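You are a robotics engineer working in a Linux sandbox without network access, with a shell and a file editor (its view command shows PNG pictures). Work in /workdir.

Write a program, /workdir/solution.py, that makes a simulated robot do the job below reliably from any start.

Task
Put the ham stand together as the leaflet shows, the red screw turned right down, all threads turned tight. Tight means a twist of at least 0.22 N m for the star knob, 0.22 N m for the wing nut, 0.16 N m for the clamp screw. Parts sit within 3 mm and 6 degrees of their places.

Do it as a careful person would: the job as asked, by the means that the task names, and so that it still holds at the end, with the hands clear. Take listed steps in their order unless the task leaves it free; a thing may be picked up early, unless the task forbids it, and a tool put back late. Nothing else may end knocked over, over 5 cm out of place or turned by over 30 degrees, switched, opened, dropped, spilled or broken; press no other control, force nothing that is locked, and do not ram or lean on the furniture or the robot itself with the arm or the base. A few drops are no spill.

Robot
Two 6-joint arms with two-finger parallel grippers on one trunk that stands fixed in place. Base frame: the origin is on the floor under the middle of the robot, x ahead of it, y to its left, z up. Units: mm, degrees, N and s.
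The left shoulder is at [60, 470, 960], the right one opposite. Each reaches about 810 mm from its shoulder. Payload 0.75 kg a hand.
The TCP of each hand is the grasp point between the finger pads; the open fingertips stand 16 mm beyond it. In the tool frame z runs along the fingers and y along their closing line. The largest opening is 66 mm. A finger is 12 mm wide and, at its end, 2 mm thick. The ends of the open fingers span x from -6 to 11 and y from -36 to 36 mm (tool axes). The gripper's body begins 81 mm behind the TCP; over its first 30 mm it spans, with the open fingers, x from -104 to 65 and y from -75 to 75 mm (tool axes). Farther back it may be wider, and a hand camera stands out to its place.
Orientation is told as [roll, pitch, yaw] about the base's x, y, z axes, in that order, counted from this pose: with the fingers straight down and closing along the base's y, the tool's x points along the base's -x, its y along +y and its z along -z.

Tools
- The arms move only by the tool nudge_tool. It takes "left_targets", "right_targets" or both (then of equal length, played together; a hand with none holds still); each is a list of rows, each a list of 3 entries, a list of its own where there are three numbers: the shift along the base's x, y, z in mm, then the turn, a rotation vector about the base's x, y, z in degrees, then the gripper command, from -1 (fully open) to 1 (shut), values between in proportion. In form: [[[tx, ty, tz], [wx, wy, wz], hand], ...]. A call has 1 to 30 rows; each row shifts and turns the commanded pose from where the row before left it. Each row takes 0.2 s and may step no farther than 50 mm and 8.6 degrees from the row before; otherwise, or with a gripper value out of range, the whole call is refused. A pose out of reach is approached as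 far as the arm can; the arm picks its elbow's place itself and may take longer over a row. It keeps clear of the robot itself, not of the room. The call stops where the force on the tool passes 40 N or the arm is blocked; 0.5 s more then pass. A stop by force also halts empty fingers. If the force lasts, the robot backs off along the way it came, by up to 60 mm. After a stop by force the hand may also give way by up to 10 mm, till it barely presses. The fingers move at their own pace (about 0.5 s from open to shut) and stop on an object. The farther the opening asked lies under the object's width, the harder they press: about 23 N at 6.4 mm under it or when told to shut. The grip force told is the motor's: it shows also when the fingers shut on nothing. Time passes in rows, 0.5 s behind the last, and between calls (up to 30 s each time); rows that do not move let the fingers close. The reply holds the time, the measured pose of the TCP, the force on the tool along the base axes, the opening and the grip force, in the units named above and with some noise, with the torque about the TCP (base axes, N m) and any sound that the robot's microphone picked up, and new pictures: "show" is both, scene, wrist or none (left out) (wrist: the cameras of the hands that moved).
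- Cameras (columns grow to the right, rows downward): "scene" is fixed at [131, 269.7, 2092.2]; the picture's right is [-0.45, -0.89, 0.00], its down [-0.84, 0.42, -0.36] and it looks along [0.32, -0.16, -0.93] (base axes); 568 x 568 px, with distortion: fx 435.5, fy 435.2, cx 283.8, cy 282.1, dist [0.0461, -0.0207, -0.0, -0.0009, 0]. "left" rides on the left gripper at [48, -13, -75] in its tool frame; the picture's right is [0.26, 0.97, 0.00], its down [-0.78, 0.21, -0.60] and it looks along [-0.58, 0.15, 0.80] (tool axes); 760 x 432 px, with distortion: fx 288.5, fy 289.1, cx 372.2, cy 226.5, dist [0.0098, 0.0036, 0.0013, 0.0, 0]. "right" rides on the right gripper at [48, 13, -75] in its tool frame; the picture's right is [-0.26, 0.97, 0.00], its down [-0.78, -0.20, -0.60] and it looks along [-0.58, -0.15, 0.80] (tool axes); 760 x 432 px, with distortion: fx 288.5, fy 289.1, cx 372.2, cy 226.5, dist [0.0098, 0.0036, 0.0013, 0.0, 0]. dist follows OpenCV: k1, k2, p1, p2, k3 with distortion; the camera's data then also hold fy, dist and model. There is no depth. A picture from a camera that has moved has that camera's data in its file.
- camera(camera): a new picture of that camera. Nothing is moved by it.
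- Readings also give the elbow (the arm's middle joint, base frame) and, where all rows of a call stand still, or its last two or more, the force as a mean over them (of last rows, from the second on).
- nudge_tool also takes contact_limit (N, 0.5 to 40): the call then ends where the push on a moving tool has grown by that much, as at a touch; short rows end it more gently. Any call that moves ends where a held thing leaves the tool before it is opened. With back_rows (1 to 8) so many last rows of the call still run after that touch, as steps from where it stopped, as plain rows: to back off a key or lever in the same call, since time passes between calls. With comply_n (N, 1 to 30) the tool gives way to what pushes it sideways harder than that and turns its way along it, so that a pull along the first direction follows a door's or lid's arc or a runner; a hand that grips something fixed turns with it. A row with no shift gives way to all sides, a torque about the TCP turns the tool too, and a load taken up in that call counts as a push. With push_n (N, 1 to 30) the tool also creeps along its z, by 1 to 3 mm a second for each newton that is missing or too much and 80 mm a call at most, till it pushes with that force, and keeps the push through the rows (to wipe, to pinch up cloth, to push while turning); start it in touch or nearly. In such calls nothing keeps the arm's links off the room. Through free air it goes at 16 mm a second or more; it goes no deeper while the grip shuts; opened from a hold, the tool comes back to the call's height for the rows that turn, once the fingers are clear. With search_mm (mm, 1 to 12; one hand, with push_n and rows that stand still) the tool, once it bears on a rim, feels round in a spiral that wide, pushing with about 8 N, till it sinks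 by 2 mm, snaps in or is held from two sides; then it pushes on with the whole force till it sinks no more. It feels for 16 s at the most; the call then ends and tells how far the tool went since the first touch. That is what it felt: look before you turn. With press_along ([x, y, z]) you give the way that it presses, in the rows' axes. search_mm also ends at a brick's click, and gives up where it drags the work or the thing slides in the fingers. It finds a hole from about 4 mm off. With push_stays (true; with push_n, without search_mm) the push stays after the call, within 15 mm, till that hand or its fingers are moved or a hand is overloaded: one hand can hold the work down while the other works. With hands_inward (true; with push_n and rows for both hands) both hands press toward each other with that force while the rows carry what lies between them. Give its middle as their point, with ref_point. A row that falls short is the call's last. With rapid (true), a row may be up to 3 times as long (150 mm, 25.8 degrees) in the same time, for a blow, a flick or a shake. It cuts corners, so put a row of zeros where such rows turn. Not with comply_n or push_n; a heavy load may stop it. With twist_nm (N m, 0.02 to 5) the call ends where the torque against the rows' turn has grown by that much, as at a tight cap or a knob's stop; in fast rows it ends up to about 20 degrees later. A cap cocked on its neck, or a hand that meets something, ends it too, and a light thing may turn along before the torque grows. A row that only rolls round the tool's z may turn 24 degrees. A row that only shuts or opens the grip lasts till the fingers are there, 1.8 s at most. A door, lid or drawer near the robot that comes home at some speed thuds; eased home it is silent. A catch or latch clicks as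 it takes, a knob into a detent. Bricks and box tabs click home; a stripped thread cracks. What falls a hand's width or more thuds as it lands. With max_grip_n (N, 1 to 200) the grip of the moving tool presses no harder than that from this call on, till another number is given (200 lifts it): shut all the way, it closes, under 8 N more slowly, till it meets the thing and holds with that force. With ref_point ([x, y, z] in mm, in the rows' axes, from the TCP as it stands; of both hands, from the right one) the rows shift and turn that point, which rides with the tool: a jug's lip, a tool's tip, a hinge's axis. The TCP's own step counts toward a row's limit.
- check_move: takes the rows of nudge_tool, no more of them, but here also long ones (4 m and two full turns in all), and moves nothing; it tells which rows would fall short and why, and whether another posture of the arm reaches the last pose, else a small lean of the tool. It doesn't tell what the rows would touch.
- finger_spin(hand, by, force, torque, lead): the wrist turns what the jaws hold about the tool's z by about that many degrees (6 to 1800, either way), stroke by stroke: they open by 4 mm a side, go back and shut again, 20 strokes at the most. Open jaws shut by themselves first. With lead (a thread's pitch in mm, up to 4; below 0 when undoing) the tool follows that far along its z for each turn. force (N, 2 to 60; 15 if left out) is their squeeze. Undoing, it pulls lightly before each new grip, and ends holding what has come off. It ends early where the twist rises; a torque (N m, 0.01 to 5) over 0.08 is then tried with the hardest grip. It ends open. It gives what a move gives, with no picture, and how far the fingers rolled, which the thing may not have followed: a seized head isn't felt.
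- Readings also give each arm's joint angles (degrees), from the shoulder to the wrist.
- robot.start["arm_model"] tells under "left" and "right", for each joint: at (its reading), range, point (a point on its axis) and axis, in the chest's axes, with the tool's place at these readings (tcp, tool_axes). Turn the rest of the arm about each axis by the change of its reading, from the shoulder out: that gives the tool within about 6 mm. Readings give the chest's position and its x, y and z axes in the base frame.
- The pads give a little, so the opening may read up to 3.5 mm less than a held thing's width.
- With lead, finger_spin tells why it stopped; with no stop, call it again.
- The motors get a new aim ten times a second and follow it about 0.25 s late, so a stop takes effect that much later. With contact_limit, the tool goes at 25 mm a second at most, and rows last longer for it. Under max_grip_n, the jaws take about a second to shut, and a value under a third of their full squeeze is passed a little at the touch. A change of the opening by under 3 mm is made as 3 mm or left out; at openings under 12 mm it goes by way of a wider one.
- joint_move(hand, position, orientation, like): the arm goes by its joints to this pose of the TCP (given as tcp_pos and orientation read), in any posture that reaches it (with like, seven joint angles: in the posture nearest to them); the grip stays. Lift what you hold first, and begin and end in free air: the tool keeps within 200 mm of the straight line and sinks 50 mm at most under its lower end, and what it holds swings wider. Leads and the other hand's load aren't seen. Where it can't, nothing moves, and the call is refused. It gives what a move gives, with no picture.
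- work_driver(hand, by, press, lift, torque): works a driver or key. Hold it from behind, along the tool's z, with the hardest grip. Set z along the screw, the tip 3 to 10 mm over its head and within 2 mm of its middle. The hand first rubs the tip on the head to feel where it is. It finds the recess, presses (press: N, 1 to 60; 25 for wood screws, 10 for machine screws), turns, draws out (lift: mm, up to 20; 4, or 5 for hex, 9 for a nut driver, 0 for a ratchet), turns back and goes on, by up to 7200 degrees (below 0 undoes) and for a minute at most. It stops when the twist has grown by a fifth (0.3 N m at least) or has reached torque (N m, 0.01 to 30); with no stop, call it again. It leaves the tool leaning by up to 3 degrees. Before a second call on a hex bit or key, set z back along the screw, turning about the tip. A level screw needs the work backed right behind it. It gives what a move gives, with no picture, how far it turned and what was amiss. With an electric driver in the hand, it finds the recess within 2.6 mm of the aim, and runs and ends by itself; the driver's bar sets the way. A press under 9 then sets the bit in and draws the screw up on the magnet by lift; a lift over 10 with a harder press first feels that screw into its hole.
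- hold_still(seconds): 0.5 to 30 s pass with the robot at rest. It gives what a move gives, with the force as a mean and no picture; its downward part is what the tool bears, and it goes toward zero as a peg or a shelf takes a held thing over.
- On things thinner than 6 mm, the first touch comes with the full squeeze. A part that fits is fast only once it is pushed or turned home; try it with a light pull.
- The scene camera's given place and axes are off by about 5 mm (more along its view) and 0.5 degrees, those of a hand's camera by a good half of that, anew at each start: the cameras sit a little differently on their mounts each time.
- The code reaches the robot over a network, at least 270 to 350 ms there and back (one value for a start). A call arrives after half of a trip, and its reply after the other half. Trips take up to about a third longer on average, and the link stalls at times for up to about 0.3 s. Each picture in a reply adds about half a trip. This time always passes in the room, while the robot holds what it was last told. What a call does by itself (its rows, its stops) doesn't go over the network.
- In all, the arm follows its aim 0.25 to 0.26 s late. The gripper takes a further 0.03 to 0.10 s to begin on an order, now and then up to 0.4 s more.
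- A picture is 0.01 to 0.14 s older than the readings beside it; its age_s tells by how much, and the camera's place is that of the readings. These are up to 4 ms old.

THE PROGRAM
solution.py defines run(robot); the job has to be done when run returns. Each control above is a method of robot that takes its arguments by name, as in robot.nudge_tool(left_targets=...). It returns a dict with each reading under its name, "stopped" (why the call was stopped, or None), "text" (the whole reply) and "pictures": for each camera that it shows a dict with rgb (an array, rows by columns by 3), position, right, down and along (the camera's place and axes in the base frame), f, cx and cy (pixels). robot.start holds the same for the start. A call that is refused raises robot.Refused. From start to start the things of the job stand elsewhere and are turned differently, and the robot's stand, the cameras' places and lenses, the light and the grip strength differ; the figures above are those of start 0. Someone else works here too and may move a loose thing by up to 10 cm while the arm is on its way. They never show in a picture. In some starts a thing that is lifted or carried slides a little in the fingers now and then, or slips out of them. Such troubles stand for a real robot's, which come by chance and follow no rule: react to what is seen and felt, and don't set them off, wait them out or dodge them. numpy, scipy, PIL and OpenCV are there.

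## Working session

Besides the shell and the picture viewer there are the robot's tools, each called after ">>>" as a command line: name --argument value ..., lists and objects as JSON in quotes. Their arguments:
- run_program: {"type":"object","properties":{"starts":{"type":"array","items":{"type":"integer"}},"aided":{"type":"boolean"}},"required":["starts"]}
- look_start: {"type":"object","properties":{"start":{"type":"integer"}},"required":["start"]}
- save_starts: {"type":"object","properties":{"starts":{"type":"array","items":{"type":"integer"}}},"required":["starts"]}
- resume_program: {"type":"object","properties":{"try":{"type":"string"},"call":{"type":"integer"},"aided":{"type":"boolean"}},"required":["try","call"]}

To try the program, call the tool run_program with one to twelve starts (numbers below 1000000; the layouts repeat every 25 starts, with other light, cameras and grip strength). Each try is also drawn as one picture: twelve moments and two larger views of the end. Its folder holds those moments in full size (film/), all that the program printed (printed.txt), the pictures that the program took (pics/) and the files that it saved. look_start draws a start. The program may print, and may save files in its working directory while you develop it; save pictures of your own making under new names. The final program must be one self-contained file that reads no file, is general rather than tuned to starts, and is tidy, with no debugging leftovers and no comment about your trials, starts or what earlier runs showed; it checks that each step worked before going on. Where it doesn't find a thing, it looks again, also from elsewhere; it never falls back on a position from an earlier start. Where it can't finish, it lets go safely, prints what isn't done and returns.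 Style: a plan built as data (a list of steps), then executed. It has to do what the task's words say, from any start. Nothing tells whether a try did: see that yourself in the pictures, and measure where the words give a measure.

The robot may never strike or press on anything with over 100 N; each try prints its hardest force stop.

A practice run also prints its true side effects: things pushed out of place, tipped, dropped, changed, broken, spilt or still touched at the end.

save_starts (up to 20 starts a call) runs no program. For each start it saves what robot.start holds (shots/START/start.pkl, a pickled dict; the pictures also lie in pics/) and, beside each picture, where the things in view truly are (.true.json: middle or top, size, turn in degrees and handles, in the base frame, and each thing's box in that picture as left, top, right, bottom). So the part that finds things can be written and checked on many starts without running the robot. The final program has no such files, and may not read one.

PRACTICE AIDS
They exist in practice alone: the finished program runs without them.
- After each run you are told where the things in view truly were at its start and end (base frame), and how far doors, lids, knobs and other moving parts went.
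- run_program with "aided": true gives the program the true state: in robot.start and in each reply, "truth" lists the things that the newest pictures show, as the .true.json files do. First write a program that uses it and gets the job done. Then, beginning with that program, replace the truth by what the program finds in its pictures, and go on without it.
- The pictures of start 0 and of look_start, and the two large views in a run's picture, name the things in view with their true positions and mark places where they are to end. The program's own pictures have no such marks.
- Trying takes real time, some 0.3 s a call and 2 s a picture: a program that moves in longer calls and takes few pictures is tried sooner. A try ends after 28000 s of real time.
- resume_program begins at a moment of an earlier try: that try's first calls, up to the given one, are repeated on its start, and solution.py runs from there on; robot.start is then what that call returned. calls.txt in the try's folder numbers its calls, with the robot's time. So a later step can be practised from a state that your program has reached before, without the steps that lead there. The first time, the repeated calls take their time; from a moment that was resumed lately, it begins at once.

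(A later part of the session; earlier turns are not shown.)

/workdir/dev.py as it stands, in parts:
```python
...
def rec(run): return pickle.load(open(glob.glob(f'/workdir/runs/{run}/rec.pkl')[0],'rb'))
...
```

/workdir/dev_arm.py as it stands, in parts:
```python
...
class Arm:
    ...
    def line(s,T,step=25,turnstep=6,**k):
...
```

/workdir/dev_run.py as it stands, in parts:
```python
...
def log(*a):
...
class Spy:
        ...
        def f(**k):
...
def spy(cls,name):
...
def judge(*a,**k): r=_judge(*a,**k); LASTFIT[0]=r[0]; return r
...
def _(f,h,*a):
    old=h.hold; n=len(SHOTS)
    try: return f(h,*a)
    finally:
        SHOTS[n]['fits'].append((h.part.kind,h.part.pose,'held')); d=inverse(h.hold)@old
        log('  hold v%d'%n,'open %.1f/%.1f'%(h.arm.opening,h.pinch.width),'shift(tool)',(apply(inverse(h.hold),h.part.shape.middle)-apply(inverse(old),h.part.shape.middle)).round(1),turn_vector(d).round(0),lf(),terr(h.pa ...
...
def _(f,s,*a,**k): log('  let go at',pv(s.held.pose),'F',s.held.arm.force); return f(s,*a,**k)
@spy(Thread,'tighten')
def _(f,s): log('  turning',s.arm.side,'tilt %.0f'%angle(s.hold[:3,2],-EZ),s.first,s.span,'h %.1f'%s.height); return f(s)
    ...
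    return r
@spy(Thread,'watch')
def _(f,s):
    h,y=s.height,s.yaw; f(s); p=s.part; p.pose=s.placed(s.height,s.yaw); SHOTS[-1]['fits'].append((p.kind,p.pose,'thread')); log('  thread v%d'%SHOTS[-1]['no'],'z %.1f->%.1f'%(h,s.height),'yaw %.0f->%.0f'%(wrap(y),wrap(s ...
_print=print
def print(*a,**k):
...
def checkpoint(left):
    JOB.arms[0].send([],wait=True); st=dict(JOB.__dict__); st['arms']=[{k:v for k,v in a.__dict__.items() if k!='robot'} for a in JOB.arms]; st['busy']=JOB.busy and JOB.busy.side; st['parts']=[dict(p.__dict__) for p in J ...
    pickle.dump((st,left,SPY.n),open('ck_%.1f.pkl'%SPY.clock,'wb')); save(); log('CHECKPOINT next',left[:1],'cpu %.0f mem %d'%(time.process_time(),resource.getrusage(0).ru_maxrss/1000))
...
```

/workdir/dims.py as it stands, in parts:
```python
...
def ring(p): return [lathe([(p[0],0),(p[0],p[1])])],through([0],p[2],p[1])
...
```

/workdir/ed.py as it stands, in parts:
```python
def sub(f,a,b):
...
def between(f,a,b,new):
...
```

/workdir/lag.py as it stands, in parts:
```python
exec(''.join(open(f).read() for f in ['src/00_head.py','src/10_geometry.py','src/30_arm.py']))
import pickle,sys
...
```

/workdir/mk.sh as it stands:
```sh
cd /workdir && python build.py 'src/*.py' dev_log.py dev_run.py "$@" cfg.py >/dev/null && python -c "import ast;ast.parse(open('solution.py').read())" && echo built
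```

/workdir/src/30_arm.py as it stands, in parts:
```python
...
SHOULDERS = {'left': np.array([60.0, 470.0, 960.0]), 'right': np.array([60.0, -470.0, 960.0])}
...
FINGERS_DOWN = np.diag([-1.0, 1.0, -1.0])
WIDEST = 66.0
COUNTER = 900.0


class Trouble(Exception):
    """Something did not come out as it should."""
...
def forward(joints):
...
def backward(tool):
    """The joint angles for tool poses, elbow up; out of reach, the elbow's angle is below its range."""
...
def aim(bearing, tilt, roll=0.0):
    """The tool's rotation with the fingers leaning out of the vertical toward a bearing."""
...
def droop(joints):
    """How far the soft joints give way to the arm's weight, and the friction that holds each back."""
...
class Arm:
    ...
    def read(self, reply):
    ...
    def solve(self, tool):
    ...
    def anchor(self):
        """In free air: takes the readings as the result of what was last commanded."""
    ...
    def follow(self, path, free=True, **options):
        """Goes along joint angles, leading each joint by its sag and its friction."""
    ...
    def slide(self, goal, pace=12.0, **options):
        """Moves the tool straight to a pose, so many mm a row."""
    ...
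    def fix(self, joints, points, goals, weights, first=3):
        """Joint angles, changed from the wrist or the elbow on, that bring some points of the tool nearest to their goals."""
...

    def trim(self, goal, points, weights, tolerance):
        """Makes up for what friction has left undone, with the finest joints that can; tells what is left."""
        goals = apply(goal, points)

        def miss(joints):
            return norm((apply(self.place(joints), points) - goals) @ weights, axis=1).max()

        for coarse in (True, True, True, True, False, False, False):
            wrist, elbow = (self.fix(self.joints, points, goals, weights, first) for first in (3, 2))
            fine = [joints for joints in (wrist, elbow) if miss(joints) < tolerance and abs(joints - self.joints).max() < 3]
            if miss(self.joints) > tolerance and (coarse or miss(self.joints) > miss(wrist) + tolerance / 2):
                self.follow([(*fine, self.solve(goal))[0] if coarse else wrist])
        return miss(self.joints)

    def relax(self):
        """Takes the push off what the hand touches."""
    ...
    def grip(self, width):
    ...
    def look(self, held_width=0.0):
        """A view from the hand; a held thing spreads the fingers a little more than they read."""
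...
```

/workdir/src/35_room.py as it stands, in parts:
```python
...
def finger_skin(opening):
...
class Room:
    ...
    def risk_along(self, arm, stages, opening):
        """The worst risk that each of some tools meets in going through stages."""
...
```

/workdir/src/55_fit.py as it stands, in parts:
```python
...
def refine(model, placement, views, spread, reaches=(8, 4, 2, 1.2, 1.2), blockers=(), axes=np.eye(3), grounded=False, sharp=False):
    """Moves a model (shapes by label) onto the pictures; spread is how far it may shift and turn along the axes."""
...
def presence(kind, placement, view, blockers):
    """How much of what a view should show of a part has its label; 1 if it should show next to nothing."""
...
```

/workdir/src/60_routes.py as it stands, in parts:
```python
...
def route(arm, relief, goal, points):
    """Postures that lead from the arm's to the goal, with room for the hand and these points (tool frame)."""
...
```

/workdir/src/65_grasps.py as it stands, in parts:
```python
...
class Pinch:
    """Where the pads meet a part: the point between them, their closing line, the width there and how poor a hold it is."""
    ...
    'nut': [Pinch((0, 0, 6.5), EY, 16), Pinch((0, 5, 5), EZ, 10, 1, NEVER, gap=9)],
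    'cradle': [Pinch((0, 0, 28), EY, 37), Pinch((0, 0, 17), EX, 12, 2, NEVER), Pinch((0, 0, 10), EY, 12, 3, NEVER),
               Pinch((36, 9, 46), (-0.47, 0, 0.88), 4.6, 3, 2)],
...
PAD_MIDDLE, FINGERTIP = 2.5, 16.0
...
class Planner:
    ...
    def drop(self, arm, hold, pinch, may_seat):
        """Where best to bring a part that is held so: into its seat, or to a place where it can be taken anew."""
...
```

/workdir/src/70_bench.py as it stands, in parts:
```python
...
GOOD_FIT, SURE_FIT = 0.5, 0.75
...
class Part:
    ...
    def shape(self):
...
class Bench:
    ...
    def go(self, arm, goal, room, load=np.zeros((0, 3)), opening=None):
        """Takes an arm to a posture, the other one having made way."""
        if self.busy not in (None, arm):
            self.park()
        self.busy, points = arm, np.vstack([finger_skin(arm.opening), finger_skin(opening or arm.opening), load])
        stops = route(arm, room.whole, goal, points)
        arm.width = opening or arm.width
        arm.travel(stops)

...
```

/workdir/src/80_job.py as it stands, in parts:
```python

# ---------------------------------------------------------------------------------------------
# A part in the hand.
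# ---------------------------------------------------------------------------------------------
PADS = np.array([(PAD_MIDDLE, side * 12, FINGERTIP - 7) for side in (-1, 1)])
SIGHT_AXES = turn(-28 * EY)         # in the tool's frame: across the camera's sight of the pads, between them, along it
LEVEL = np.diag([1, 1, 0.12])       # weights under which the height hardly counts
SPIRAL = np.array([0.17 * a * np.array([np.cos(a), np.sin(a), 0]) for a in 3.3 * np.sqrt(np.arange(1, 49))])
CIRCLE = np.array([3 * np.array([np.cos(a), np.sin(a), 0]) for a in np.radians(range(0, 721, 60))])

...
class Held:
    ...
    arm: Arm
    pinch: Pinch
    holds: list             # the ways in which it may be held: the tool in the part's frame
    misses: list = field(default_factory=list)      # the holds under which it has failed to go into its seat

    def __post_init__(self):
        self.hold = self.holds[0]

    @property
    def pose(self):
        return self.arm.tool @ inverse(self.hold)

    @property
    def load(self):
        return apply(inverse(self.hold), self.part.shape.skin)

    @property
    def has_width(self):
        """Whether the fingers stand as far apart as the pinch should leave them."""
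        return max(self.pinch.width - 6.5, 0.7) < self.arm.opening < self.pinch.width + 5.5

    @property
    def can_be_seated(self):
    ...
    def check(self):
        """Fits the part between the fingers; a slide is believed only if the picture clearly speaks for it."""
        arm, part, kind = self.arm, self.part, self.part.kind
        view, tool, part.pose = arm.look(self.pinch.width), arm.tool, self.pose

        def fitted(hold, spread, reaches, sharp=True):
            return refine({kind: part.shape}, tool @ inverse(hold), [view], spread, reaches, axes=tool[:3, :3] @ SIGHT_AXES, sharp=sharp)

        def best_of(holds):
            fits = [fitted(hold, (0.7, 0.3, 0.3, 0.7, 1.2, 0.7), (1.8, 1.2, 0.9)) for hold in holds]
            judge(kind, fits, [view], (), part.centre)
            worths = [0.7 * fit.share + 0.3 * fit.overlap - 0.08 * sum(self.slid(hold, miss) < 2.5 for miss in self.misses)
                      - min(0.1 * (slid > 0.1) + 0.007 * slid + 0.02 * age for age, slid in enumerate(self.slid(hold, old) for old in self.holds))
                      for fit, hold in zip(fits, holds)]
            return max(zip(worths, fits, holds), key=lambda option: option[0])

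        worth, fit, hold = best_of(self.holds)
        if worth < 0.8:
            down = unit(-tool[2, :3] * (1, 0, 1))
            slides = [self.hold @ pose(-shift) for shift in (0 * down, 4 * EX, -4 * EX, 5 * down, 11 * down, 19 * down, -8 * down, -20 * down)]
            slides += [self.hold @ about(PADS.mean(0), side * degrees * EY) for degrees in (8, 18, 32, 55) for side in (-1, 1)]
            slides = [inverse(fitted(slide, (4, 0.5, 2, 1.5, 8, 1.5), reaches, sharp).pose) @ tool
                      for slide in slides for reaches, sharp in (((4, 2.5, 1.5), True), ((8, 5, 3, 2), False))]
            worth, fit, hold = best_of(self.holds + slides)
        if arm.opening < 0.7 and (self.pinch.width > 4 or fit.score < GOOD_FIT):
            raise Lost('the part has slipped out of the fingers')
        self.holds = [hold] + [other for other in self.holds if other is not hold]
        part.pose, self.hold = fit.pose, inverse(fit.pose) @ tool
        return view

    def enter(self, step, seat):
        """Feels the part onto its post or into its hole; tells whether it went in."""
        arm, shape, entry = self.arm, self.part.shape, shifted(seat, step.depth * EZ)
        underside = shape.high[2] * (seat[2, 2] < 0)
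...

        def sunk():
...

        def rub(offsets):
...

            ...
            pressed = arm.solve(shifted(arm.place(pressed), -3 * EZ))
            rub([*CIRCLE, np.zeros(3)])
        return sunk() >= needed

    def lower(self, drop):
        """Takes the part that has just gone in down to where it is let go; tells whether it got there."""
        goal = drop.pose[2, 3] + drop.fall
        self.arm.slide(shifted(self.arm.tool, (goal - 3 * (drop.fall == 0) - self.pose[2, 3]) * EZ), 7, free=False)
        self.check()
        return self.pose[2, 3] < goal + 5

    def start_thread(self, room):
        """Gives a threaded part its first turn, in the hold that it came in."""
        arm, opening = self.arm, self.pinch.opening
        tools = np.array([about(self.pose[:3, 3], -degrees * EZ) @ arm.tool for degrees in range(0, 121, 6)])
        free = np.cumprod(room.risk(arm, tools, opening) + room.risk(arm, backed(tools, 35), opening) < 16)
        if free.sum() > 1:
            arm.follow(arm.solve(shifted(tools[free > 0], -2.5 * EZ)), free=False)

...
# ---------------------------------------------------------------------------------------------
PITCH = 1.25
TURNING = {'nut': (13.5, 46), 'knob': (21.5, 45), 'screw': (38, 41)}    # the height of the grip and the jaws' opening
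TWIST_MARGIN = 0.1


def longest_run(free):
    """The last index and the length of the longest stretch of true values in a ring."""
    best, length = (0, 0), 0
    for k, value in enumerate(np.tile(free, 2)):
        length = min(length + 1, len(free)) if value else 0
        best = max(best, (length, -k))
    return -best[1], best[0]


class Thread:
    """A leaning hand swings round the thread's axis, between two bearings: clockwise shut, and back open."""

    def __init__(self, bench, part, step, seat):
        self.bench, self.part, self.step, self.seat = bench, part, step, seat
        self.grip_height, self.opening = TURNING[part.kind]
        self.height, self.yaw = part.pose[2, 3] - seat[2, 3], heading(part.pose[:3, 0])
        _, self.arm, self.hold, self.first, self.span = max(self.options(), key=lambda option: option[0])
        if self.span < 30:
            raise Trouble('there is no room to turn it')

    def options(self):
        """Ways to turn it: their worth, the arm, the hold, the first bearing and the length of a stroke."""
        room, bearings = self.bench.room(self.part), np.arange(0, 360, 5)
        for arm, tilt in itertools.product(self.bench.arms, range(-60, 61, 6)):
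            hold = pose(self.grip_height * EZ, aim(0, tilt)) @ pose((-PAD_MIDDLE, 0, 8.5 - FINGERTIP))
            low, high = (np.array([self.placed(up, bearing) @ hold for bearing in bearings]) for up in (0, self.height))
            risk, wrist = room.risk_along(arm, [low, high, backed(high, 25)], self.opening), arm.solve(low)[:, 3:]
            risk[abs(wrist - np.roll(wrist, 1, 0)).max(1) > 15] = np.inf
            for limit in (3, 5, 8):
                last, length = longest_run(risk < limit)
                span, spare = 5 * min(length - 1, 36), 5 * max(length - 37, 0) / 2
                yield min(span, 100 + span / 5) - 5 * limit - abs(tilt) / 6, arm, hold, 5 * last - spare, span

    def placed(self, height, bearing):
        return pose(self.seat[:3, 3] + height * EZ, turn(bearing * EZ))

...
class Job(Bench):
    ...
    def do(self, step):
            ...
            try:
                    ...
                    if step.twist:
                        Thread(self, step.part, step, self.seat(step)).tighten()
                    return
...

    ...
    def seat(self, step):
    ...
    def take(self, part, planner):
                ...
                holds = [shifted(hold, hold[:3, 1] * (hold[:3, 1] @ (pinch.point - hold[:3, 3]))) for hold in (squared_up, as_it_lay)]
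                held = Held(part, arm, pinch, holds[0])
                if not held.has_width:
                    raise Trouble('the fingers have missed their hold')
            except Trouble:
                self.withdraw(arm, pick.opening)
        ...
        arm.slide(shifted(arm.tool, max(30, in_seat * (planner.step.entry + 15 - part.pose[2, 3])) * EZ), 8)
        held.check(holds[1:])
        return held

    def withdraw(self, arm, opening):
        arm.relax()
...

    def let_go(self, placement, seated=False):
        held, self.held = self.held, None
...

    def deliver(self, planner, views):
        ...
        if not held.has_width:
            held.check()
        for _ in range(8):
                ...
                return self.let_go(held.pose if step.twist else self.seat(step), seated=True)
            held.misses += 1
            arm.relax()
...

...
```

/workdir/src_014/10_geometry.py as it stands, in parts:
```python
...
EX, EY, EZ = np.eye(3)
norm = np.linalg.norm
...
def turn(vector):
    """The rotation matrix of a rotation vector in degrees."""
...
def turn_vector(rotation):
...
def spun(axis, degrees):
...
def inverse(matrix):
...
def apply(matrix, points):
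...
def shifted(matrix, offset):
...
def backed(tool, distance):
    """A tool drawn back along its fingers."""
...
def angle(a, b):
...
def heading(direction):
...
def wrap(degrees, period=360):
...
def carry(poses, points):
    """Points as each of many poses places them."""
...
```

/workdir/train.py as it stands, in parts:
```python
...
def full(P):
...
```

View /workdir/view/a.png

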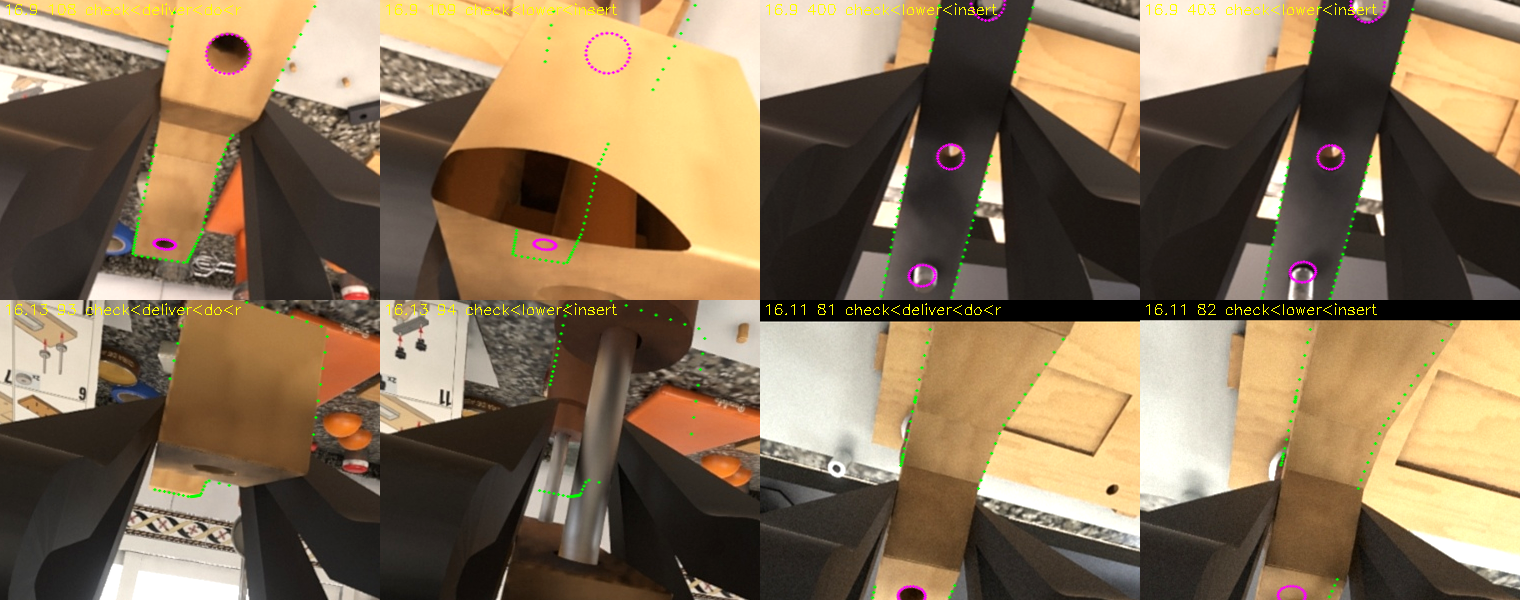

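```bash
cd /workdir; export OPENBLAS_NUM_THREADS=1; cat > stiff.py <<'E'
from dev import *
for run in ['016_start8','016_start11','016_start12','016_start13']:
    R=rec(run); cmd={}; rows=[]
    for n,name,k,r in R['log']:
        if name!='nudge_tool': continue
        h='right' if 'right_targets' in k else 'left'
        T=pose(np.array(r[h+'_tcp_pos'])-SHOULDERS[h],Rotation.from_euler('xyz',r[h+'_orientation'],degrees=True).as_matrix()@FINGERS_DOWN); q=backward(T)
        J=np.array([np.r_[(forward(q+.01*e)-T)[:3,3]/1000,np.radians(turn_vector(forward(q+.01*e)[:3,:3]@T[:3,:3].T))]/np.radians(.01) for e in np.eye(6)])
        tau=J@np.r_[r[h+'_ft_force'],r[h+'_wrist_torque']]
        if h in cmd and not r['stopped']:
            C,tau0,q0=cmd[h]; lag0=backward(C)-q0+droop(q0)[0]; C=C.copy()
            for s,w,g in k[h+'_targets']: C=pose(C[:3,3]+s,turn(w)@C[:3,:3])
            if abs(q-q0).max()<8: rows.append(np.r_[backward(C)-q+droop(q)[0]-lag0,tau-tau0])
        # the command is guessed from the readings at each call
        cmd[h]=(forward(q-droop(q)[0]-tau*np.array([.25,.16,.17,.8,.3,1])),tau,q)
    A=np.array(rows); print(run,len(A),'deg/Nm',np.array([-(A[:,j]@A[:,j])/(A[:,j]@A[:,6+j]) for j in range(6)]).round(3),np.array([-(A[:,j]@A[:,6+j])/(A[:,6+j]@A[:,6+j]) for j in range(6)]).round(3),'rms tau',A[:,6:].std(0))
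E
python stiff.py; python - <<'E'
import pickle
R=pickle.load(open('/workdir/runs/016_start11/rec.pkl','rb'))
print([ (n,r['text'][:900]) for n,name,k,r in R['log'] if r.get('stopped') and 'twist_nm' in k][:1])
E
grep -h "stroke" runs/016_start11/log.txt | grep True | cut -c1-150; ls runs/016_start11
```

```text
016_start8 270 deg/Nm [ 3.88  1.28  1.25  6.7   1.42 15.38] [0.05 0.19 0.12 0.35 0.18 2.44] rms tau [0.41 0.75 0.92 0.19 0.59 0.05]
016_start11 346 deg/Nm [ 5.53  1.13  0.68 12.13  3.25 14.87] [0.06 0.33 0.33 0.14 0.1  2.95] rms tau [0.35 0.64 0.83 0.19 0.44 0.05]
016_start12 610 deg/Nm [ 1.22  0.52  0.51  2.46  1.38 14.62] [0.19 0.2  0.22 0.9  0.34 1.91] rms tau [0.48 1.36 1.19 0.31 0.58 0.07]
016_start13 394 deg/Nm [ 1.48  2.23  0.62  3.25  4.6  16.25] [0.05 0.1  0.27 0.6  0.03 2.91] rms tau [0.74 1.17 1.33 0.31 0.93 0.05]
[(655, "clock: 1529.7\nleft_tcp_pos: [423.3, 259.2, 1123.3]\nleft_orientation: [1.8, -2.3, 50.4]\nleft_ft_force: [-0.6, 0.3, 0.7]\nleft_wrist_torque: [0.07, -0.07, -0.38]\nleft_opening: 28.3\nleft_grasp_force: 32.7\nleft_joint angles: [31.3, 15.8, 0.0, 56.7, -2.6, 109.0, 80.9]\nleft_elbow: [179.2, 397.9, 1232.0]\nright_tcp_pos: [155.1, -634.2, 1161.9]\nright_orientation: [0.0, -0.6, -60.0]\nright_ft_force: [-0.1, -0.7, -0.5]\nright_wrist_torque: [0.01, 0.02, -0.02]\nright_opening: 65.9\nright_grasp_force: 0.1\nright_joint angles: [-59.9, -28.6, 0.0, 97.1, 0.0, 110.9, 0.1]\nright_elbow: [13.9, -391.0, 1252.1]\nleft joints allow a turn about the tool's z of: [250.0, -90.0]\nchest position: [-0.0, -0.1, 960.2]\nchest axes: [[1.0, 0.0, -0.0001], [0.0, 1.0, 0.0], [0.0001, 0.0, 1.0]]\nstopped in row 4 (left hand): the torque grew by the amount asked; the commanded pose is now the measured one")]
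[655 1530]   stroke 13 420->411 True open 28.30 M [ 0.07 -0.07 -0.38] F [-0.6  0.3  0.7]
[658 1534]   stroke 14 420->408 True open 28.30 M [-0.09 -0.13 -0.47] F [2.  0.7 5.9]
[735 1776]   stroke 13 412->399 True open 28.30 M [-0.05 -0.02 -0.38] F [0.3 0.4 0.1]
[738 1781]   stroke 14 412->398 True open 28.30 M [-0.03 -0.08 -0.42] F [-1.   1.6  1. ]
[895 2157]   stroke 26 405->394 True open 28.60 M [ 0.11  0.04 -0.34] F [ 1.5 -0.4  0.9]
[898 2161]   stroke 27 405->404 True open 27.70 M [ 0.04 -0.02 -0.28] F [-0.7  0.3 -1.8]
calls.txt
ck_1294.3.pkl
ck_1539.5.pkl
ck_1786.4.pkl
ck_2166.6.pkl
ck_218.5.pkl
ck_307.1.pkl
ck_375.1.pkl
ck_444.7.pkl
ck_514.6.pkl
ck_596.0.pkl
ck_675.6.pkl
ck_991.9.pkl
film
film.png
lab.pkl
log.txt
pics
printed.txt
rec.pkl
solution.py
v000.jpg
v001.jpg
v002.jpg
v003.jpg
v004.jpg
v005.jpg
v006.jpg
v007.jpg
v008.jpg
v009.jpg
v010.jpg
v011.jpg
v012.jpg
v013.jpg
v014.jpg
v015.jpg
v016.jpg
v017.jpg
v018.jpg
v019.jpg
v020.jpg
v021.jpg
v022.jpg
v023.jpg
v024.jpg
v025.jpg
v026.jpg
v027.jpg
v028.jpg
v029.jpg
v030.jpg
v031.jpg
v032.jpg
v033.jpg
v034.jpg
v035.jpg
v036.jpg
v037.jpg
v038.jpg
v039.jpg
v040.jpg
v041.jpg
v042.jpg
v043.jpg
v044.jpg
v045.jpg
v046.jpg
v047.jpg
v048.jpg
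v049.jpg
v050.jpg
v051.jpg
v052.jpg
v053.jpg
v054.jpg
v055.jpg
v056.jpg
v057.jpg
v058.jpg
v059.jpg
v060.jpg
v061.jpg
v062.jpg
v063.jpg
v064.jpg
v065.jpg
v066.jpg
v067.jpg
v068.jpg
v069.jpg
v070.jpg
v071.jpg
v072.jpg
v073.jpg
v074.jpg
v075.jpg
v076.jpg
v077.jpg
v078.jpg
v079.jpg
v080.jpg
v081.jpg
v082.jpg
v083.jpg
v084.jpg
v085.jpg
v086.jpg
v087.jpg
v088.jpg
v089.jpg
v090.jpg
v091.jpg
v092.jpg
v093.jpg
v094.jpg
v095.jpg
v096.jpg
v097.jpg
v098.jpg
v099.jpg
v100.jpg
v101.jpg
v102.jpg
v103.jpg
v104.jpg
v105.jpg
v106.jpg
v107.jpg
v108.jpg
v109.jpg
v110.jpg
v111.jpg
v112.jpg
v113.jpg
v114.jpg
v115.jpg
v116.jpg
v117.jpg
v118.jpg
v119.jpg
v120.jpg
v121.jpg
v122.jpg
v123.jpg
v124.jpg
v125.jpg
v126.jpg
v127.jpg
v128.jpg
v129.jpg
v130.jpg
v131.jpg
v132.jpg
v133.jpg
v134.jpg
v135.jpg
v136.jpg
v137.jpg
v138.jpg
v139.jpg
v140.jpg
v141.jpg
v142.jpg
v143.jpg
v144.jpg
v145.jpg
v146.jpg
v147.jpg
v148.jpg
v149.jpg
v150.jpg
v151.jpg
v152.jpg
v153.jpg
v154.jpg
v155.jpg
v156.jpg
v157.jpg
v158.jpg
v159.jpg
v160.jpg
v161.jpg
v162.jpg
v163.jpg
v164.jpg
v165.jpg
v166.jpg
v167.jpg
v168.jpg
v169.jpg
v170.jpg
v171.jpg
v172.jpg
v173.jpg
v174.jpg
v175.jpg
v176.jpg
v177.jpg
v178.jpg
v179.jpg
v180.jpg
v181.jpg
v182.jpg
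v183.jpg
v184.jpg
v185.jpg
v186.jpg
v187.jpg
v188.jpg
v189.jpg
v190.jpg
v191.jpg
v192.jpg
v193.jpg
v194.jpg
v195.jpg
v196.jpg
v197.jpg
v198.jpg
v199.jpg
v200.jpg
v201.jpg
v202.jpg
v203.jpg
v204.jpg
v205.jpg
v206.jpg
v207.jpg
v208.jpg
v209.jpg
v210.jpg
v211.jpg
v212.jpg
v213.jpg
v214.jpg
v215.jpg
v216.jpg
v217.jpg
v218.jpg
v219.jpg
v220.jpg
v221.jpg
v222.jpg
v223.jpg
v224.jpg
```

```bash
cd /workdir; export OPENBLAS_NUM_THREADS=1; cat > stiff.py <<'E'
from dev import *
ALL=[]
for run in ['016_start8','016_start10','016_start11','016_start12','016_start13','015_start2']:
    R=rec(run); cmd={}; rows=[]
    for n,name,k,r in R['log']:
        if name!='nudge_tool': continue
        h='right' if 'right_targets' in k else 'left'
        T=pose(np.array(r[h+'_tcp_pos'])-SHOULDERS[h],Rotation.from_euler('xyz',r[h+'_orientation'],degrees=True).as_matrix()@FINGERS_DOWN); q=backward(T)
        J=np.array([np.r_[(forward(q+.01*e)-T)[:3,3]/1000,np.radians(turn_vector(forward(q+.01*e)[:3,:3]@T[:3,:3].T))]/np.radians(.01) for e in np.eye(6)])
        tau=J@np.r_[r[h+'_ft_force'],r[h+'_wrist_torque']]
        if h in cmd and not r['stopped']:
            C,tau0,q0=cmd[h]; lag0=backward(C)-q0+droop(q0)[0]; C=C.copy()
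            for s,w,g in k[h+'_targets']: C=pose(C[:3,3]+s,turn(w)@C[:3,:3])
            if abs(q-q0).max()<8: rows.append(np.r_[backward(C)-q+droop(q)[0]-lag0,tau-tau0])
        else: C=forward(q-droop(q)[0])
        cmd[h]=(C,tau,q)
    A=np.array(rows); ALL.append(A); print(run,len(A),'deg/Nm',np.array([-(A[:,j]@A[:,j])/(A[:,j]@A[:,6+j]) for j in range(6)]).round(3),np.array([-(A[:,j]@A[:,6+j])/(A[:,6+j]@A[:,6+j]) for j in range(6)]).round(3))
A=np.vstack(ALL)
for j in range(6):
    o=np.argsort(-abs(A[:,6+j]))[:8]; print(j,'tau',A[o,6+j].round(1),'ratio',(-A[o,j]/A[o,6+j]).round(2))
E
python stiff.py
```

```text
016_start8 270 deg/Nm [ 3.71  1.3   1.24  6.68  1.51 15.44] [0.05 0.18 0.13 0.34 0.18 2.47]
016_start10 327 deg/Nm [ 2.12  1.79  0.6   4.71  1.64 20.69] [0.06 0.07 0.2  0.39 0.13 1.79]
016_start11 346 deg/Nm [ 5.41  1.11  0.68 11.41  3.39 14.93] [0.06 0.33 0.32 0.15 0.09 2.92]
016_start12 610 deg/Nm [ 1.21  0.51  0.5   2.38  1.35 14.5 ] [0.19 0.2  0.21 0.93 0.34 1.82]
016_start13 394 deg/Nm [ 1.48  2.31  0.65  3.21  7.84 16.84] [0.05 0.1  0.28 0.6  0.02 2.89]
015_start2 250 deg/Nm [0.88 0.65 0.48 1.6  3.24 9.81] [0.38 0.2  0.26 0.83 0.07 3.7 ]
0 tau [-3.6 -3.  -2.9 -2.9 -2.8 -2.7  2.7  2.7] ratio [ 0.51  0.63  0.61  0.62  0.63  0.62 -0.08  0.67]
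1 tau [14.  12.2  6.3  6.  -5.9  5.9 -5.9  5.3] ratio [0.2  0.15 0.14 0.27 0.25 0.22 0.06 0.27]
2 tau [ 9.1  7.2  6.2 -4.9  4.8  4.8  4.7  4.7] ratio [0.14 0.38 0.19 0.24 0.21 0.25 0.26 0.3 ]
3 tau [ 2.1 -1.8 -1.7 -1.6 -1.6 -1.6 -1.6 -1.5] ratio [1.12 0.92 0.87 0.99 1.01 0.94 1.05 1.14]
4 tau [-3.5 -3.5 -3.3  3.1 -3.1 -3.1  3.1 -3. ] ratio [ 0.01  0.15  0.51  0.58  0.05 -0.08  0.09 -0.03]
5 tau [ 0.3 -0.3  0.3 -0.3 -0.3 -0.3 -0.2 -0.2] ratio [1.44 1.91 3.42 1.62 4.25 1.25 0.89 3.06]
```

```bash
cd /workdir; export OPENBLAS_NUM_THREADS=1; rm -f view/*.png; cat >> stiff.py <<'E'
im=np.full((600,1200,3),255,np.uint8)
for j in range(6):
    x0,y0=400*(j%3)+200,300*(j//3)+150; sx=180/[4,14,10,2.5,4,.4][j]; sy=140/[3,3,3,3,2,2][j]
    cv2.line(im,(x0-190,y0),(x0+190,y0),(0,0,0)); cv2.line(im,(x0,y0-140),(x0,y0+140),(0,0,0)); cv2.putText(im,'j%d x:+-%g Nm y:+-%g'%(j,180/sx,140/sy),(x0-190,y0-125),0,.5,(0,0,0))
    for B,c in zip(ALL,[(255,0,0),(0,160,0),(0,0,255),(200,0,200),(0,160,200),(0,0,0)]):
        for r in B: cv2.circle(im,(int(x0-sx*r[6+j]),int(y0-sy*r[j])),1,c,-1)
cv2.imwrite('view/a.png',im)
E
python stiff.py >/dev/null
```

```text
(no output)
```

View /workdir/view/a.png

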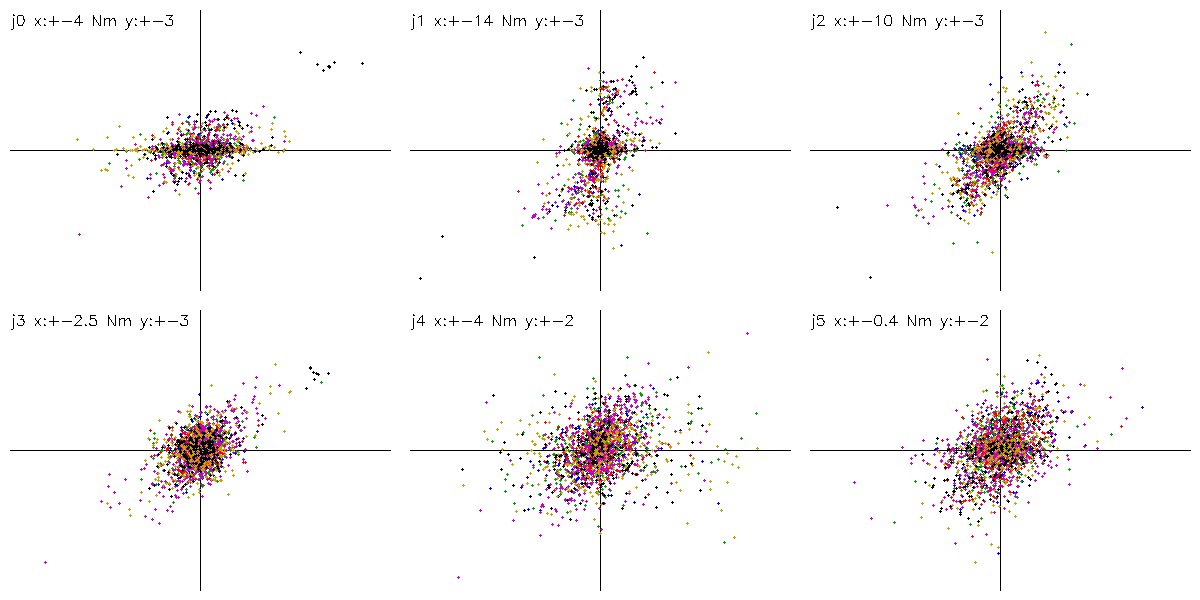

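```bash
cd /workdir; cat ed.py
cat > e_a.py <<'E'
from ed import *
A='src/30_arm.py'; J='src/80_job.py'; G='src/65_grasps.py'
sub(A,"COUNTER = 900.0\n","COUNTER = 900.0\nCOMPLIANCE = np.array([0.62, 0.2, 0.22, 1.0, 0.35, 3.0])    # by how many degrees a N m makes each joint give way\n")
sub(A,'''    def trim(self,''','''    def nudged(self, joints, points, offset):
        """Joint angles in which the wrist has taken some points of the tool aside."""
        return self.fix(joints, points, apply(self.place(joints), points) + offset, LEVEL)

    def pushing(self, joints, point, force):
        """The joint angles to aim at for a point of the tool to push with a force from where these put it."""
        moves = carry(self.place(joints + 0.1 * np.eye(6)), point[None])[:, 0] - apply(self.place(joints), point)
        return joints + COMPLIANCE * (moves @ force) / np.radians(0.1) / 1000

    def trim(self,''')
sub(A,"COUNTER = 900.0\n","COUNTER = 900.0\nLEVEL = np.diag([1, 1, 0.12])       # weights under which the height hardly counts\n")
sub(J,"LEVEL = np.diag([1, 1, 0.12])       # weights under which the height hardly counts\n","")
sub(J,"CIRCLE = np.array([3 * np.array([np.cos(a), np.sin(a), 0]) for a in np.radians(range(0, 721, 60))])","CIRCLE = np.array([(np.cos(a), np.sin(a), 0) for a in np.radians(range(0, 360, 60))])")
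sub(J,"rub([*CIRCLE, np.zeros(3)])","rub([*3 * CIRCLE, *3 * CIRCLE, np.zeros(3)])")
sub(J,"        self.hold = self.holds[0]\n","        self.hold, self.opening = self.holds[0], self.arm.opening\n")
sub(J,'''    @property
    def can_be_seated(self):''','''    @property
    def has_shifted(self):
        """Whether the fingers have felt a change since the last look."""
        return abs(self.arm.opening - self.opening) > 1.5

    @property
    def can_be_seated(self):''')
sub(J,'''        view, tool, part.pose = arm.look(self.pinch.width), arm.tool, self.pose
''','''        if self.has_shifted:
            arm.grip(0)
        view, tool, part.pose = arm.look(self.pinch.width), arm.tool, self.pose
        doubt = 0.3 if self.has_shifted else 1
''')
sub(J,'''                      - min(0.1 * (slid > 0.1) + 0.007 * slid + 0.02 * age for age, slid in enumerate(self.slid(hold, old) for old in self.holds))
''','''                      - doubt * min(0.1 * (slid > 0.1) + 0.007 * slid + 0.02 * age
                                    for age, slid in enumerate(self.slid(hold, old) for old in self.holds))
''')
sub(J,"        part.pose, self.hold = fit.pose, inverse(fit.pose) @ tool\n","        part.pose, self.hold, self.opening = fit.pose, inverse(fit.pose) @ tool, arm.opening\n")
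between(J,"    def lower(self, drop):","    def start_thread(",'''    def lower(self, drop):
        """Wiggles the part that has just gone in down to where it is let go; tells whether it got there."""
        arm, start, top, goal, stalls = self.arm, self.arm.tool, self.pose[2, 3], drop.pose[2, 3] + drop.fall, 0
        while self.pose[2, 3] > goal + 3 and stalls < 4 and not self.has_shifted:
            heights = np.linspace(self.pose[2, 3], max(self.pose[2, 3] - 11, goal - 2), 7)
            path = arm.solve(np.array([shifted(start, (height - top) * EZ) for height in heights]))
            arm.follow([*(arm.nudged(joints, PADS, (1.5 + stalls) * way) for joints, way in zip(path[1:], CIRCLE)), path[-1]], free=False)
            stalls = (stalls + 1) * (self.pose[2, 3] > heights[2])
        if not drop.fall and self.pose[2, 3] < goal + 5:
            arm.slide(shifted(start, (goal - 3 - top) * EZ), 4, free=False)
        self.check()
        return self.pose[2, 3] < goal + 5

''')
sub(J,"held = Held(part, arm, pinch, holds[0])","held = Held(part, arm, pinch, holds)")
sub(J,"held.check(holds[1:])","held.check()")
sub(J,"held.misses += 1","held.misses.append(held.holds[0])")
sub(J,'''        if not held.has_width:
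            held.check()
        for _ in range(8):''','''        if held.has_shifted:
            held.check()
        for _ in range(8):''')
sub(J,"                        Thread(self, step.part, step, self.seat(step)).tighten()","                        (WingNut if step.kind == 'nut' else StarGrip)(self, step).tighten()")
between(J,"PITCH = 1.25\n","# ---------------------------------------------------------------------------------------------\n# Carrying out a step.",'''PITCH = 1.25
STAR_GRIPS = {'knob': (21.5, 8.5, 45), 'screw': (41, 8, 36)}    # the height of the grip, its depth and the jaws' opening
TWIST_MARGIN = 0.1
FINGER_END = np.array([7.0, 0, FINGERTIP])
WING_LEVER, WING_HEIGHT = 15.5, 12.5        # where the fingers' end meets a wing


class Thread:
    """A part on its thread: how high it stands over its seat, and how it is turned."""
    arm: Arm

    def __init__(self, bench, step):
        self.bench, self.step, self.part, self.seat = bench, step, step.part, bench.seat(step)
        self.height, self.yaw = self.part.pose[2, 3] - self.seat[2, 3], heading(self.part.pose[:3, 0])
        self.top, self.turned = self.height, 0

    def placed(self, height, bearing):
        return pose(self.seat[:3, 3] + height * EZ, turn(bearing * EZ))

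    def advance(self, degrees):
        """Reckons in a clockwise turn."""
        self.yaw, self.height = self.yaw - degrees, max(self.height - PITCH * degrees / 360, 0)
        self.part.pose, self.turned = self.placed(self.height, self.yaw), self.turned + degrees

    def watch(self):
        """Fits how far the part has turned and sunk, and makes sure that it follows the thread."""
        part, view, blockers = self.part, self.arm.look(), self.bench.blockers(self.part.centre, self.part)
        fits = [refine({part.kind: part.shape}, part.pose @ spun(EZ, yaw), [view], (0.4, 0.4, 2, 0.3, 0.3, 15), (4, 2, 1.2, 0.8), blockers)
                for yaw in np.arange(0, 360 / part.shape.symmetry, 30)]
        judge(part.kind, fits, [view], blockers)
        fit = max(fits, key=lambda fit: fit.score + 0.02 * (fit is fits[0]))
        if presence(part.kind, fit.pose, view, blockers) < 0.25:
            raise Trouble('it is not to be seen on its thread')
        if fit.score > GOOD_FIT:
            self.height, self.yaw = max(fit.pose[2, 3] - self.seat[2, 3], 0), heading(fit.pose[:3, 0])
            part.pose = self.placed(self.height, self.yaw)
        if self.height > 2.5 and self.top - self.height < PITCH * self.turned / 360 / 2 - 2.5:
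            part.seated = False
            raise Trouble('its thread does not take')
        if self.turned > 2 * 360 * (self.top + 3) / PITCH:
            raise Trouble('it does not come tight')


def longest_run(free):
    """The last index and the length of the longest stretch of true values in a ring."""
    best, length = (0, 0), 0
    for k, value in enumerate(np.tile(free, 2)):
        length = min(length + 1, len(free)) if value else 0
        best = max(best, (length, -k))
    return -best[1], best[0]


class StarGrip(Thread):
    """A leaning hand swings round the thread's axis, between two bearings: clockwise shut, and back open."""

    def plan(self):
        """Chooses how to turn it: all the way down, or only part of the way if that leaves more room."""
        for depth in (np.inf, 8, 4):
            self.lowest = max(self.height - depth, 0)
            _, self.arm, self.hold, self.first, self.span = max(self.options(), key=lambda option: option[0])
            if self.span >= 100:
                return
        if self.span < 35:
            raise Trouble('there is no room to turn it')

    def options(self):
        """Ways to turn it: their worth, the arm, the hold, the first bearing and the length of a stroke."""
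        room, bearings = self.bench.room(self.part), np.arange(0, 360, 5)
        height, depth, opening = STAR_GRIPS[self.part.kind]
        for arm, tilt in itertools.product(self.bench.arms, range(-60, 61, 6)):
            hold = pose(height * EZ, aim(0, tilt)) @ pose((-PAD_MIDDLE, 0, depth - FINGERTIP))
            low, high = (np.array([self.placed(up, bearing) @ hold for bearing in bearings]) for up in (self.lowest, self.height))
            risk, wrist = room.risk_along(arm, [low, high, backed(high, 25)], opening), arm.solve(low)[:, 3:]
            risk[abs(wrist - np.roll(wrist, 1, 0)).max(1) > 15] = np.inf
            for limit in (3, 5, 7, 9):
                last, length = longest_run(risk < limit)
                room_to_swing = 5 * (length - 1)
                span = min(room_to_swing, 60 * ((room_to_swing + 20) // 60), 180) or room_to_swing
                yield min(span, 50 + span / 4) - 4 * limit - abs(tilt) / 6, arm, hold, 5 * last - (room_to_swing - span) / 2, span

    def tool(self, bearing, sink=0.0):
        return self.placed(self.height - sink, bearing) @ self.hold

    def swing(self, start, stop, sink=0.0, **options):
        count = int(abs(stop - start) / 8) + 2
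        tools = [self.tool(*how) for how in np.linspace((start, 0), (stop, sink), count)[1:]]
        self.arm.follow(self.arm.solve(np.array(tools)), wait=True, **options)

    def stroke(self):
        """Grips, turns, lets go and swings back; tells whether the twist stopped it."""
        arm, opening, stopped = self.arm, self.arm.width, False
        arm.trim(self.tool(self.first), PADS, LEVEL, 1.0)
        arm.width = 0
        try:
            self.swing(self.first, self.first - self.span, min(self.height, PITCH * self.span / 360),
                       free=False, twist_nm=self.step.twist + TWIST_MARGIN)
        except Stopped as stop:
            stopped = not stop.is_slip
        turned = 90 - wrap(heading((arm.tool @ inverse(self.hold))[:3, 0]) - self.first + 90)
        self.advance(turned)
        arm.width = opening
        self.swing(self.first - turned, self.first)
        return stopped

    def work(self):
        """Strokes as far down as planned; tells whether the part is home and its twist has stopped the hand twice running."""
        stops = 0
        for count in itertools.count():
            if count % 5 == 0 or stops:
                self.watch()
            if stops >= 2 and self.height < 2.5:
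                return True
            if self.height < self.lowest:
                return False
            if stops >= 6:
                raise Trouble('it does not turn down')
            stops = (stops + 1) * self.stroke()

    def tighten(self):
        tight = False
        while not tight:
            self.plan()
            arm, start = self.arm, self.tool(self.first)
            self.bench.go(arm, arm.solve(backed(start, 25)), self.bench.room(), opening=STAR_GRIPS[self.part.kind][2])
            try:
                arm.slide(start, 8)
                tight = self.work()
            finally:
                self.bench.withdraw(arm, STAR_GRIPS[self.part.kind][2], 25)


class WingNut(Thread):
    """The shut fingers go round the stud without turning, and drive a wing before them."""

    def plan(self):
        """Chooses the arm, and how its hand leans."""
        room, leans = self.bench.room(self.part), [(bearing, tilt) for bearing in range(-100, 101, 10) for tilt in range(5, 56, 5)]
        rotations = aim(*np.transpose(leans))
        stages = [np.array([self.tool(bearing, lift, rotation) for rotation in rotations])
                  for bearing in range(0, 360, 45) for lift in (-self.height, 20)]
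        risks = np.array([room.risk_along(arm, stages, 0) for arm in self.bench.arms]) + [(tilt / 20) ** 2 for _, tilt in leans]
        if risks.min() == np.inf:
            raise Trouble('there is no room to turn it')
        k, lean = np.unravel_index(risks.argmin(), risks.shape)
        self.arm, self.rotation = self.bench.arms[k], rotations[lean]

    def tool(self, bearing, lift=0.0, rotation=None):
        place = apply(self.placed(self.height, bearing), (WING_LEVER, 0, WING_HEIGHT + lift))
        return pose(place, self.rotation if rotation is None else rotation) @ pose(-FINGER_END)

    @property
    def bearing(self):
        return heading(apply(self.arm.tool, FINGER_END) - self.seat[:3, 3])

    def rise(self):
        """Takes the fingers off the wing, and to where the camera sees the nut under them."""
        self.arm.relax()
        self.arm.slide(self.tool(self.bearing + 15, 20), 8)
        self.arm.slide(self.tool(heading(self.rotation[:, 2]), 20), 12)

    def dip(self):
        """Sets the fingers behind the wing that they can push rather than pull."""
        ahead = heading(self.rotation[:, 2])
        behind = ahead + 90 + wrap(self.yaw - ahead - 90, 180) + 70
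        self.arm.slide(self.tool(behind, 14), 12)
        self.arm.slide(self.tool(behind), 6)

    def spin(self):
        """Drives the nut round for two turns at the most; tells whether it has held the fingers up."""
        stalls, goal = 0, self.turned + 720
        while self.turned < goal and stalls < 2:
            start = self.bearing
            self.arm.follow(self.arm.solve(np.array([self.tool(start - ahead) for ahead in (22, 45)])), free=False)
            self.advance(wrap(start - self.bearing))
            stalls = (stalls + 1) * (wrap(start - self.bearing) < 15)
        return stalls == 2

    def press(self):
        """Leans on the wing ever harder; tells whether the nut stood the whole twist."""
        arm, start, lead = self.arm, self.bearing, np.zeros(6)
        for share in (0.25, 0.5, 0.75, 1, 1, 1):
            here = apply(arm.tool, FINGER_END) - apply(self.tool(self.bearing), FINGER_END)
            joints = arm.solve(shifted(self.tool(self.bearing, -3), here * (1, 1, 0)))
            force = share * (self.step.twist + TWIST_MARGIN) * 1000 / WING_LEVER * turn((self.bearing - 110) * EZ)[:, 0]
            leads = np.linspace(lead, arm.pushing(joints, FINGER_END, force) - joints, 4)[1:]
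            arm.follow(joints + leads, free=False)
            lead = leads[-1]
            if abs(wrap(start - self.bearing)) > 45:
                return False
        return True

    def tighten(self):
        self.plan()
        arm, stopped, pressed = self.arm, False, None
        self.bench.go(arm, arm.solve(self.tool(heading(self.rotation[:, 2]), 20)), self.bench.room(), opening=0)
        for _ in range(14):
            self.watch()
            if pressed is not None and self.height < 2 and abs(wrap(pressed - 20 - self.yaw, 180)) < 40:
                return
            try:
                self.dip()
                again, stopped = stopped, self.spin()
                pressed = self.bearing if again and stopped and self.press() else None
            finally:
                self.rise()
        raise Trouble('it does not turn down')


''')
between(J,"    def withdraw(self, arm, opening):","    def let_go(",'''    def withdraw(self, arm, opening, distance=35):
        arm.relax()
        arm.grip(opening)
        arm.anchor()
        arm.slide(backed(arm.tool, distance), 8)

''')
sub(J,"self.bench.go(arm, arm.solve(self.tool(heading(self.rotation[:, 2]), 20)), self.bench.room(), opening=0)","self.bench.go(arm, arm.solve(self.tool(heading(self.rotation[:, 2]), 20)), self.bench.room(), opening=0)")
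B='src/70_bench.py'
sub(B,'''        self.busy, points = arm, np.vstack([finger_skin(arm.opening), finger_skin(opening or arm.opening), load])
        stops = route(arm, room.whole, goal, points)
        arm.width = opening or arm.width
''','''        self.busy, openings = arm, [arm.opening] + [opening] * (opening is not None)
        stops = route(arm, room.whole, goal, np.vstack([*map(finger_skin, openings), load]))
        arm.width = arm.width if opening is None else opening
''')
sub(G,"'cradle': [Pinch((0, 0, 28), EY, 37),","'cradle': [Pinch((0, 0, 31), EY, 38),")
D='dev_run.py'
between(D,"@spy(Thread,'tighten')","@spy(Thread,'watch')",'''@spy(StarGrip,'plan')
def _(f,s): f(s); log('  turning',s.arm.side,'tilt %.0f'%angle(s.hold[:3,2],-EZ),s.first,s.span,'h %.1f to %.1f'%(s.height,s.lowest))
@spy(StarGrip,'stroke')
def _(f,s):
    t=s.turned; n=len(SPY.log); r=f(s)
    if r: x=[l[3] for l in SPY.log[n:] if 'twist_nm' in l[2]][-1]; log('  stroke %.0f'%(s.turned-t),'open',x[s.arm.side+'_opening'],'M',x[s.arm.side+'_wrist_torque'],x['stopped'][20:50])
    return r
@spy(WingNut,'plan')
def _(f,s): f(s); log('  turning',s.arm.side,'tilt %.0f'%angle(s.rotation[:,2],-EZ),'bearing %.0f'%heading(s.rotation[:,2]),'h %.1f'%s.height)
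def tips(s,n):
    out=[]
    for l in SPY.log[n:]:
        if l[1]=='nudge_tool':
            a=copy.copy(s.arm); a.read(l[3]); p=apply(a.tool,FINGER_END)-s.seat[:3,3]; out.append((heading(p),norm(p[:2]),p[2],a.force))
    return out
@spy(WingNut,'spin')
def _(f,s):
    n=len(SPY.log)
    try: return f(s)
    finally: T=tips(s,n); log('  spin',' '.join('%.0f'%wrap(a[0]-b[0]) for a,b in zip(T,T[1:])),'r %.1f..%.1f'%(min(t[1] for t in T),max(t[1] for t in T)),'z %.1f..%.1f'%(min(t[2] for t in T),max(t[2] for t in T)),'end %.0f'%T[-1][0])
@spy(WingNut,'press')
def _(f,s):
    n=len(SPY.log)
    try: return f(s)
    finally: log('  press',' | '.join('%.0f r%.1f z%.1f F%.0f,%.0f,%.0f'%(*t[:3],*t[3]) for t in tips(s,n)))
@spy(Held,'lower')
def _(f,s,d):
    n=len(SPY.log); r=f(s,d); log('  lower',r,'fall',d.fall,'z',' '.join('%.0f'%(l[3][s.arm.side+'_tcp_pos'][2]-900) for l in SPY.log[n:] if l[1]=='nudge_tool')); return r
''')
sub(D,"        SHOTS[n]['fits'].append((h.part.kind,h.part.pose,'held')); d=","        n=len(SHOTS)-1; SHOTS[n]['fits'].append((h.part.kind,h.part.pose,'held')); d=")
sub(D,"h,y=s.height,s.yaw; f(s); p=s.part; p.pose=s.placed(s.height,s.yaw);","h,y=s.height,s.yaw; f(s); p=s.part;")
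sub(D,"st.pop('held',0);","st.pop('held',0); st['looked_after']=[];")
E
python e_a.py; sh mk.sh; cat tplan.py
```

```text
def sub(f,a,b):
    f='/workdir/src/'+f+'.py' if '.' not in f else f; s=open(f).read(); assert s.count(a)==1,(f,s.count(a),a); open(f,'w').write(s.replace(a,b))
def between(f,a,b,new):
    f='/workdir/src/'+f+'.py' if '.' not in f else f; s=open(f).read(); assert s.count(a)==1,(f,s.count(a),a); i=s.index(a); j=s.index(b,i) if b else len(s); open(f,'w').write(s[:i]+new+s[j:])
built
from dev import *
only=sys.argv[2].split(',') if len(sys.argv)>2 else list(PARTS)
def att(T): 
    return 'U' if T[2,2]>.97 else 'D' if T[2,2]<-.97 else 'S'
for run in [r for r in RUNS if r[-2:] in sys.argv[1].split(',') or sys.argv[1]=='all']:
    D,arms,V=loadal(run); del V; P=pickle.load(open(f'runs/{run}/parts1.pkl','rb')); TL=pickle.load(open(f'runs/{run}/leaf2.pkl','rb')); TL=pose(TL[:3,3]*(1,1,0),turn([0,0,turn_vector(TL)[2]]))
    if run.endswith('38'): P.remove([p for p in P if p['kind']=='yoke'][0])
    for p in P: p['done']=False
    out=[]; t=time.time(); R=lambda W:Room([apply(TL,LEAFLET_STAND)]+POSTS.pieces+[apply(o['pose'],x) for o in P if o is not W for x in PARTS[o['kind']].pieces])
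    for st in PLAN:
        C=[p for p in P if p['kind']==st.kind and not p['done']]
        if not C: continue
        p=C[0]
        if st.kind in only:
            room=R(p); pl=Planner(list(arms.values()),room,st,st.seat); T=p['pose']; chain=''; first=None
            for n in range(6):
                k=pl.pick(T); first=first or k.cost
                if not np.isfinite(k.cost): chain+=' NOPICK(%.0f)'%pl.table(T,pick_risk,pl.twins).min(); break
                skew=norm(turn_vector(pl.twins@k.grasp.hold@inverse(inverse(squared(st.kind,T))@k.tool)),axis=1).min()
                d=pl.drop(k.arm,k.grasp.hold,k.grasp.pinch,True); chain+=' %s%d%s'%(k.arm.side[0],[i for i,x in enumerate(PINCHES[st.kind]) if x is k.grasp.pinch][0],'~%.0f'%skew if skew>9 else 'n' if k.opening<k.grasp.pinch.opening else '')
                if not np.isfinite(d.cost): chain+=' NODROP'; break
                if d.is_seat: break
                T=d.rest; chain+='>%s%s(%d,%d)'%(att(T),'t%.0f'%angle(d.pose[2,:3],T[2,:3])*bool(angle(d.pose[2,:3],T[2,:3])>5 and st.kind in TIPPING)+'!'*int(d.cost>HAPHAZARD),*apply(T,PARTS[st.kind].middle)[:2])
            if first>(11 if len(only)<4 else 22 if st.kind in('nut','screw') else 12): out.append(f"{st.kind}{'^%d'%p['truth']['tilt'] if p['truth']['tilt'] else ''}:{first:.0f}{chain};")
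        p['pose']=st.seat; p['done']=True
    print(run[-2:],D['W'][:2].astype(int),' '.join(out),'%.0fs'%(time.time()-t),flush=True)
```

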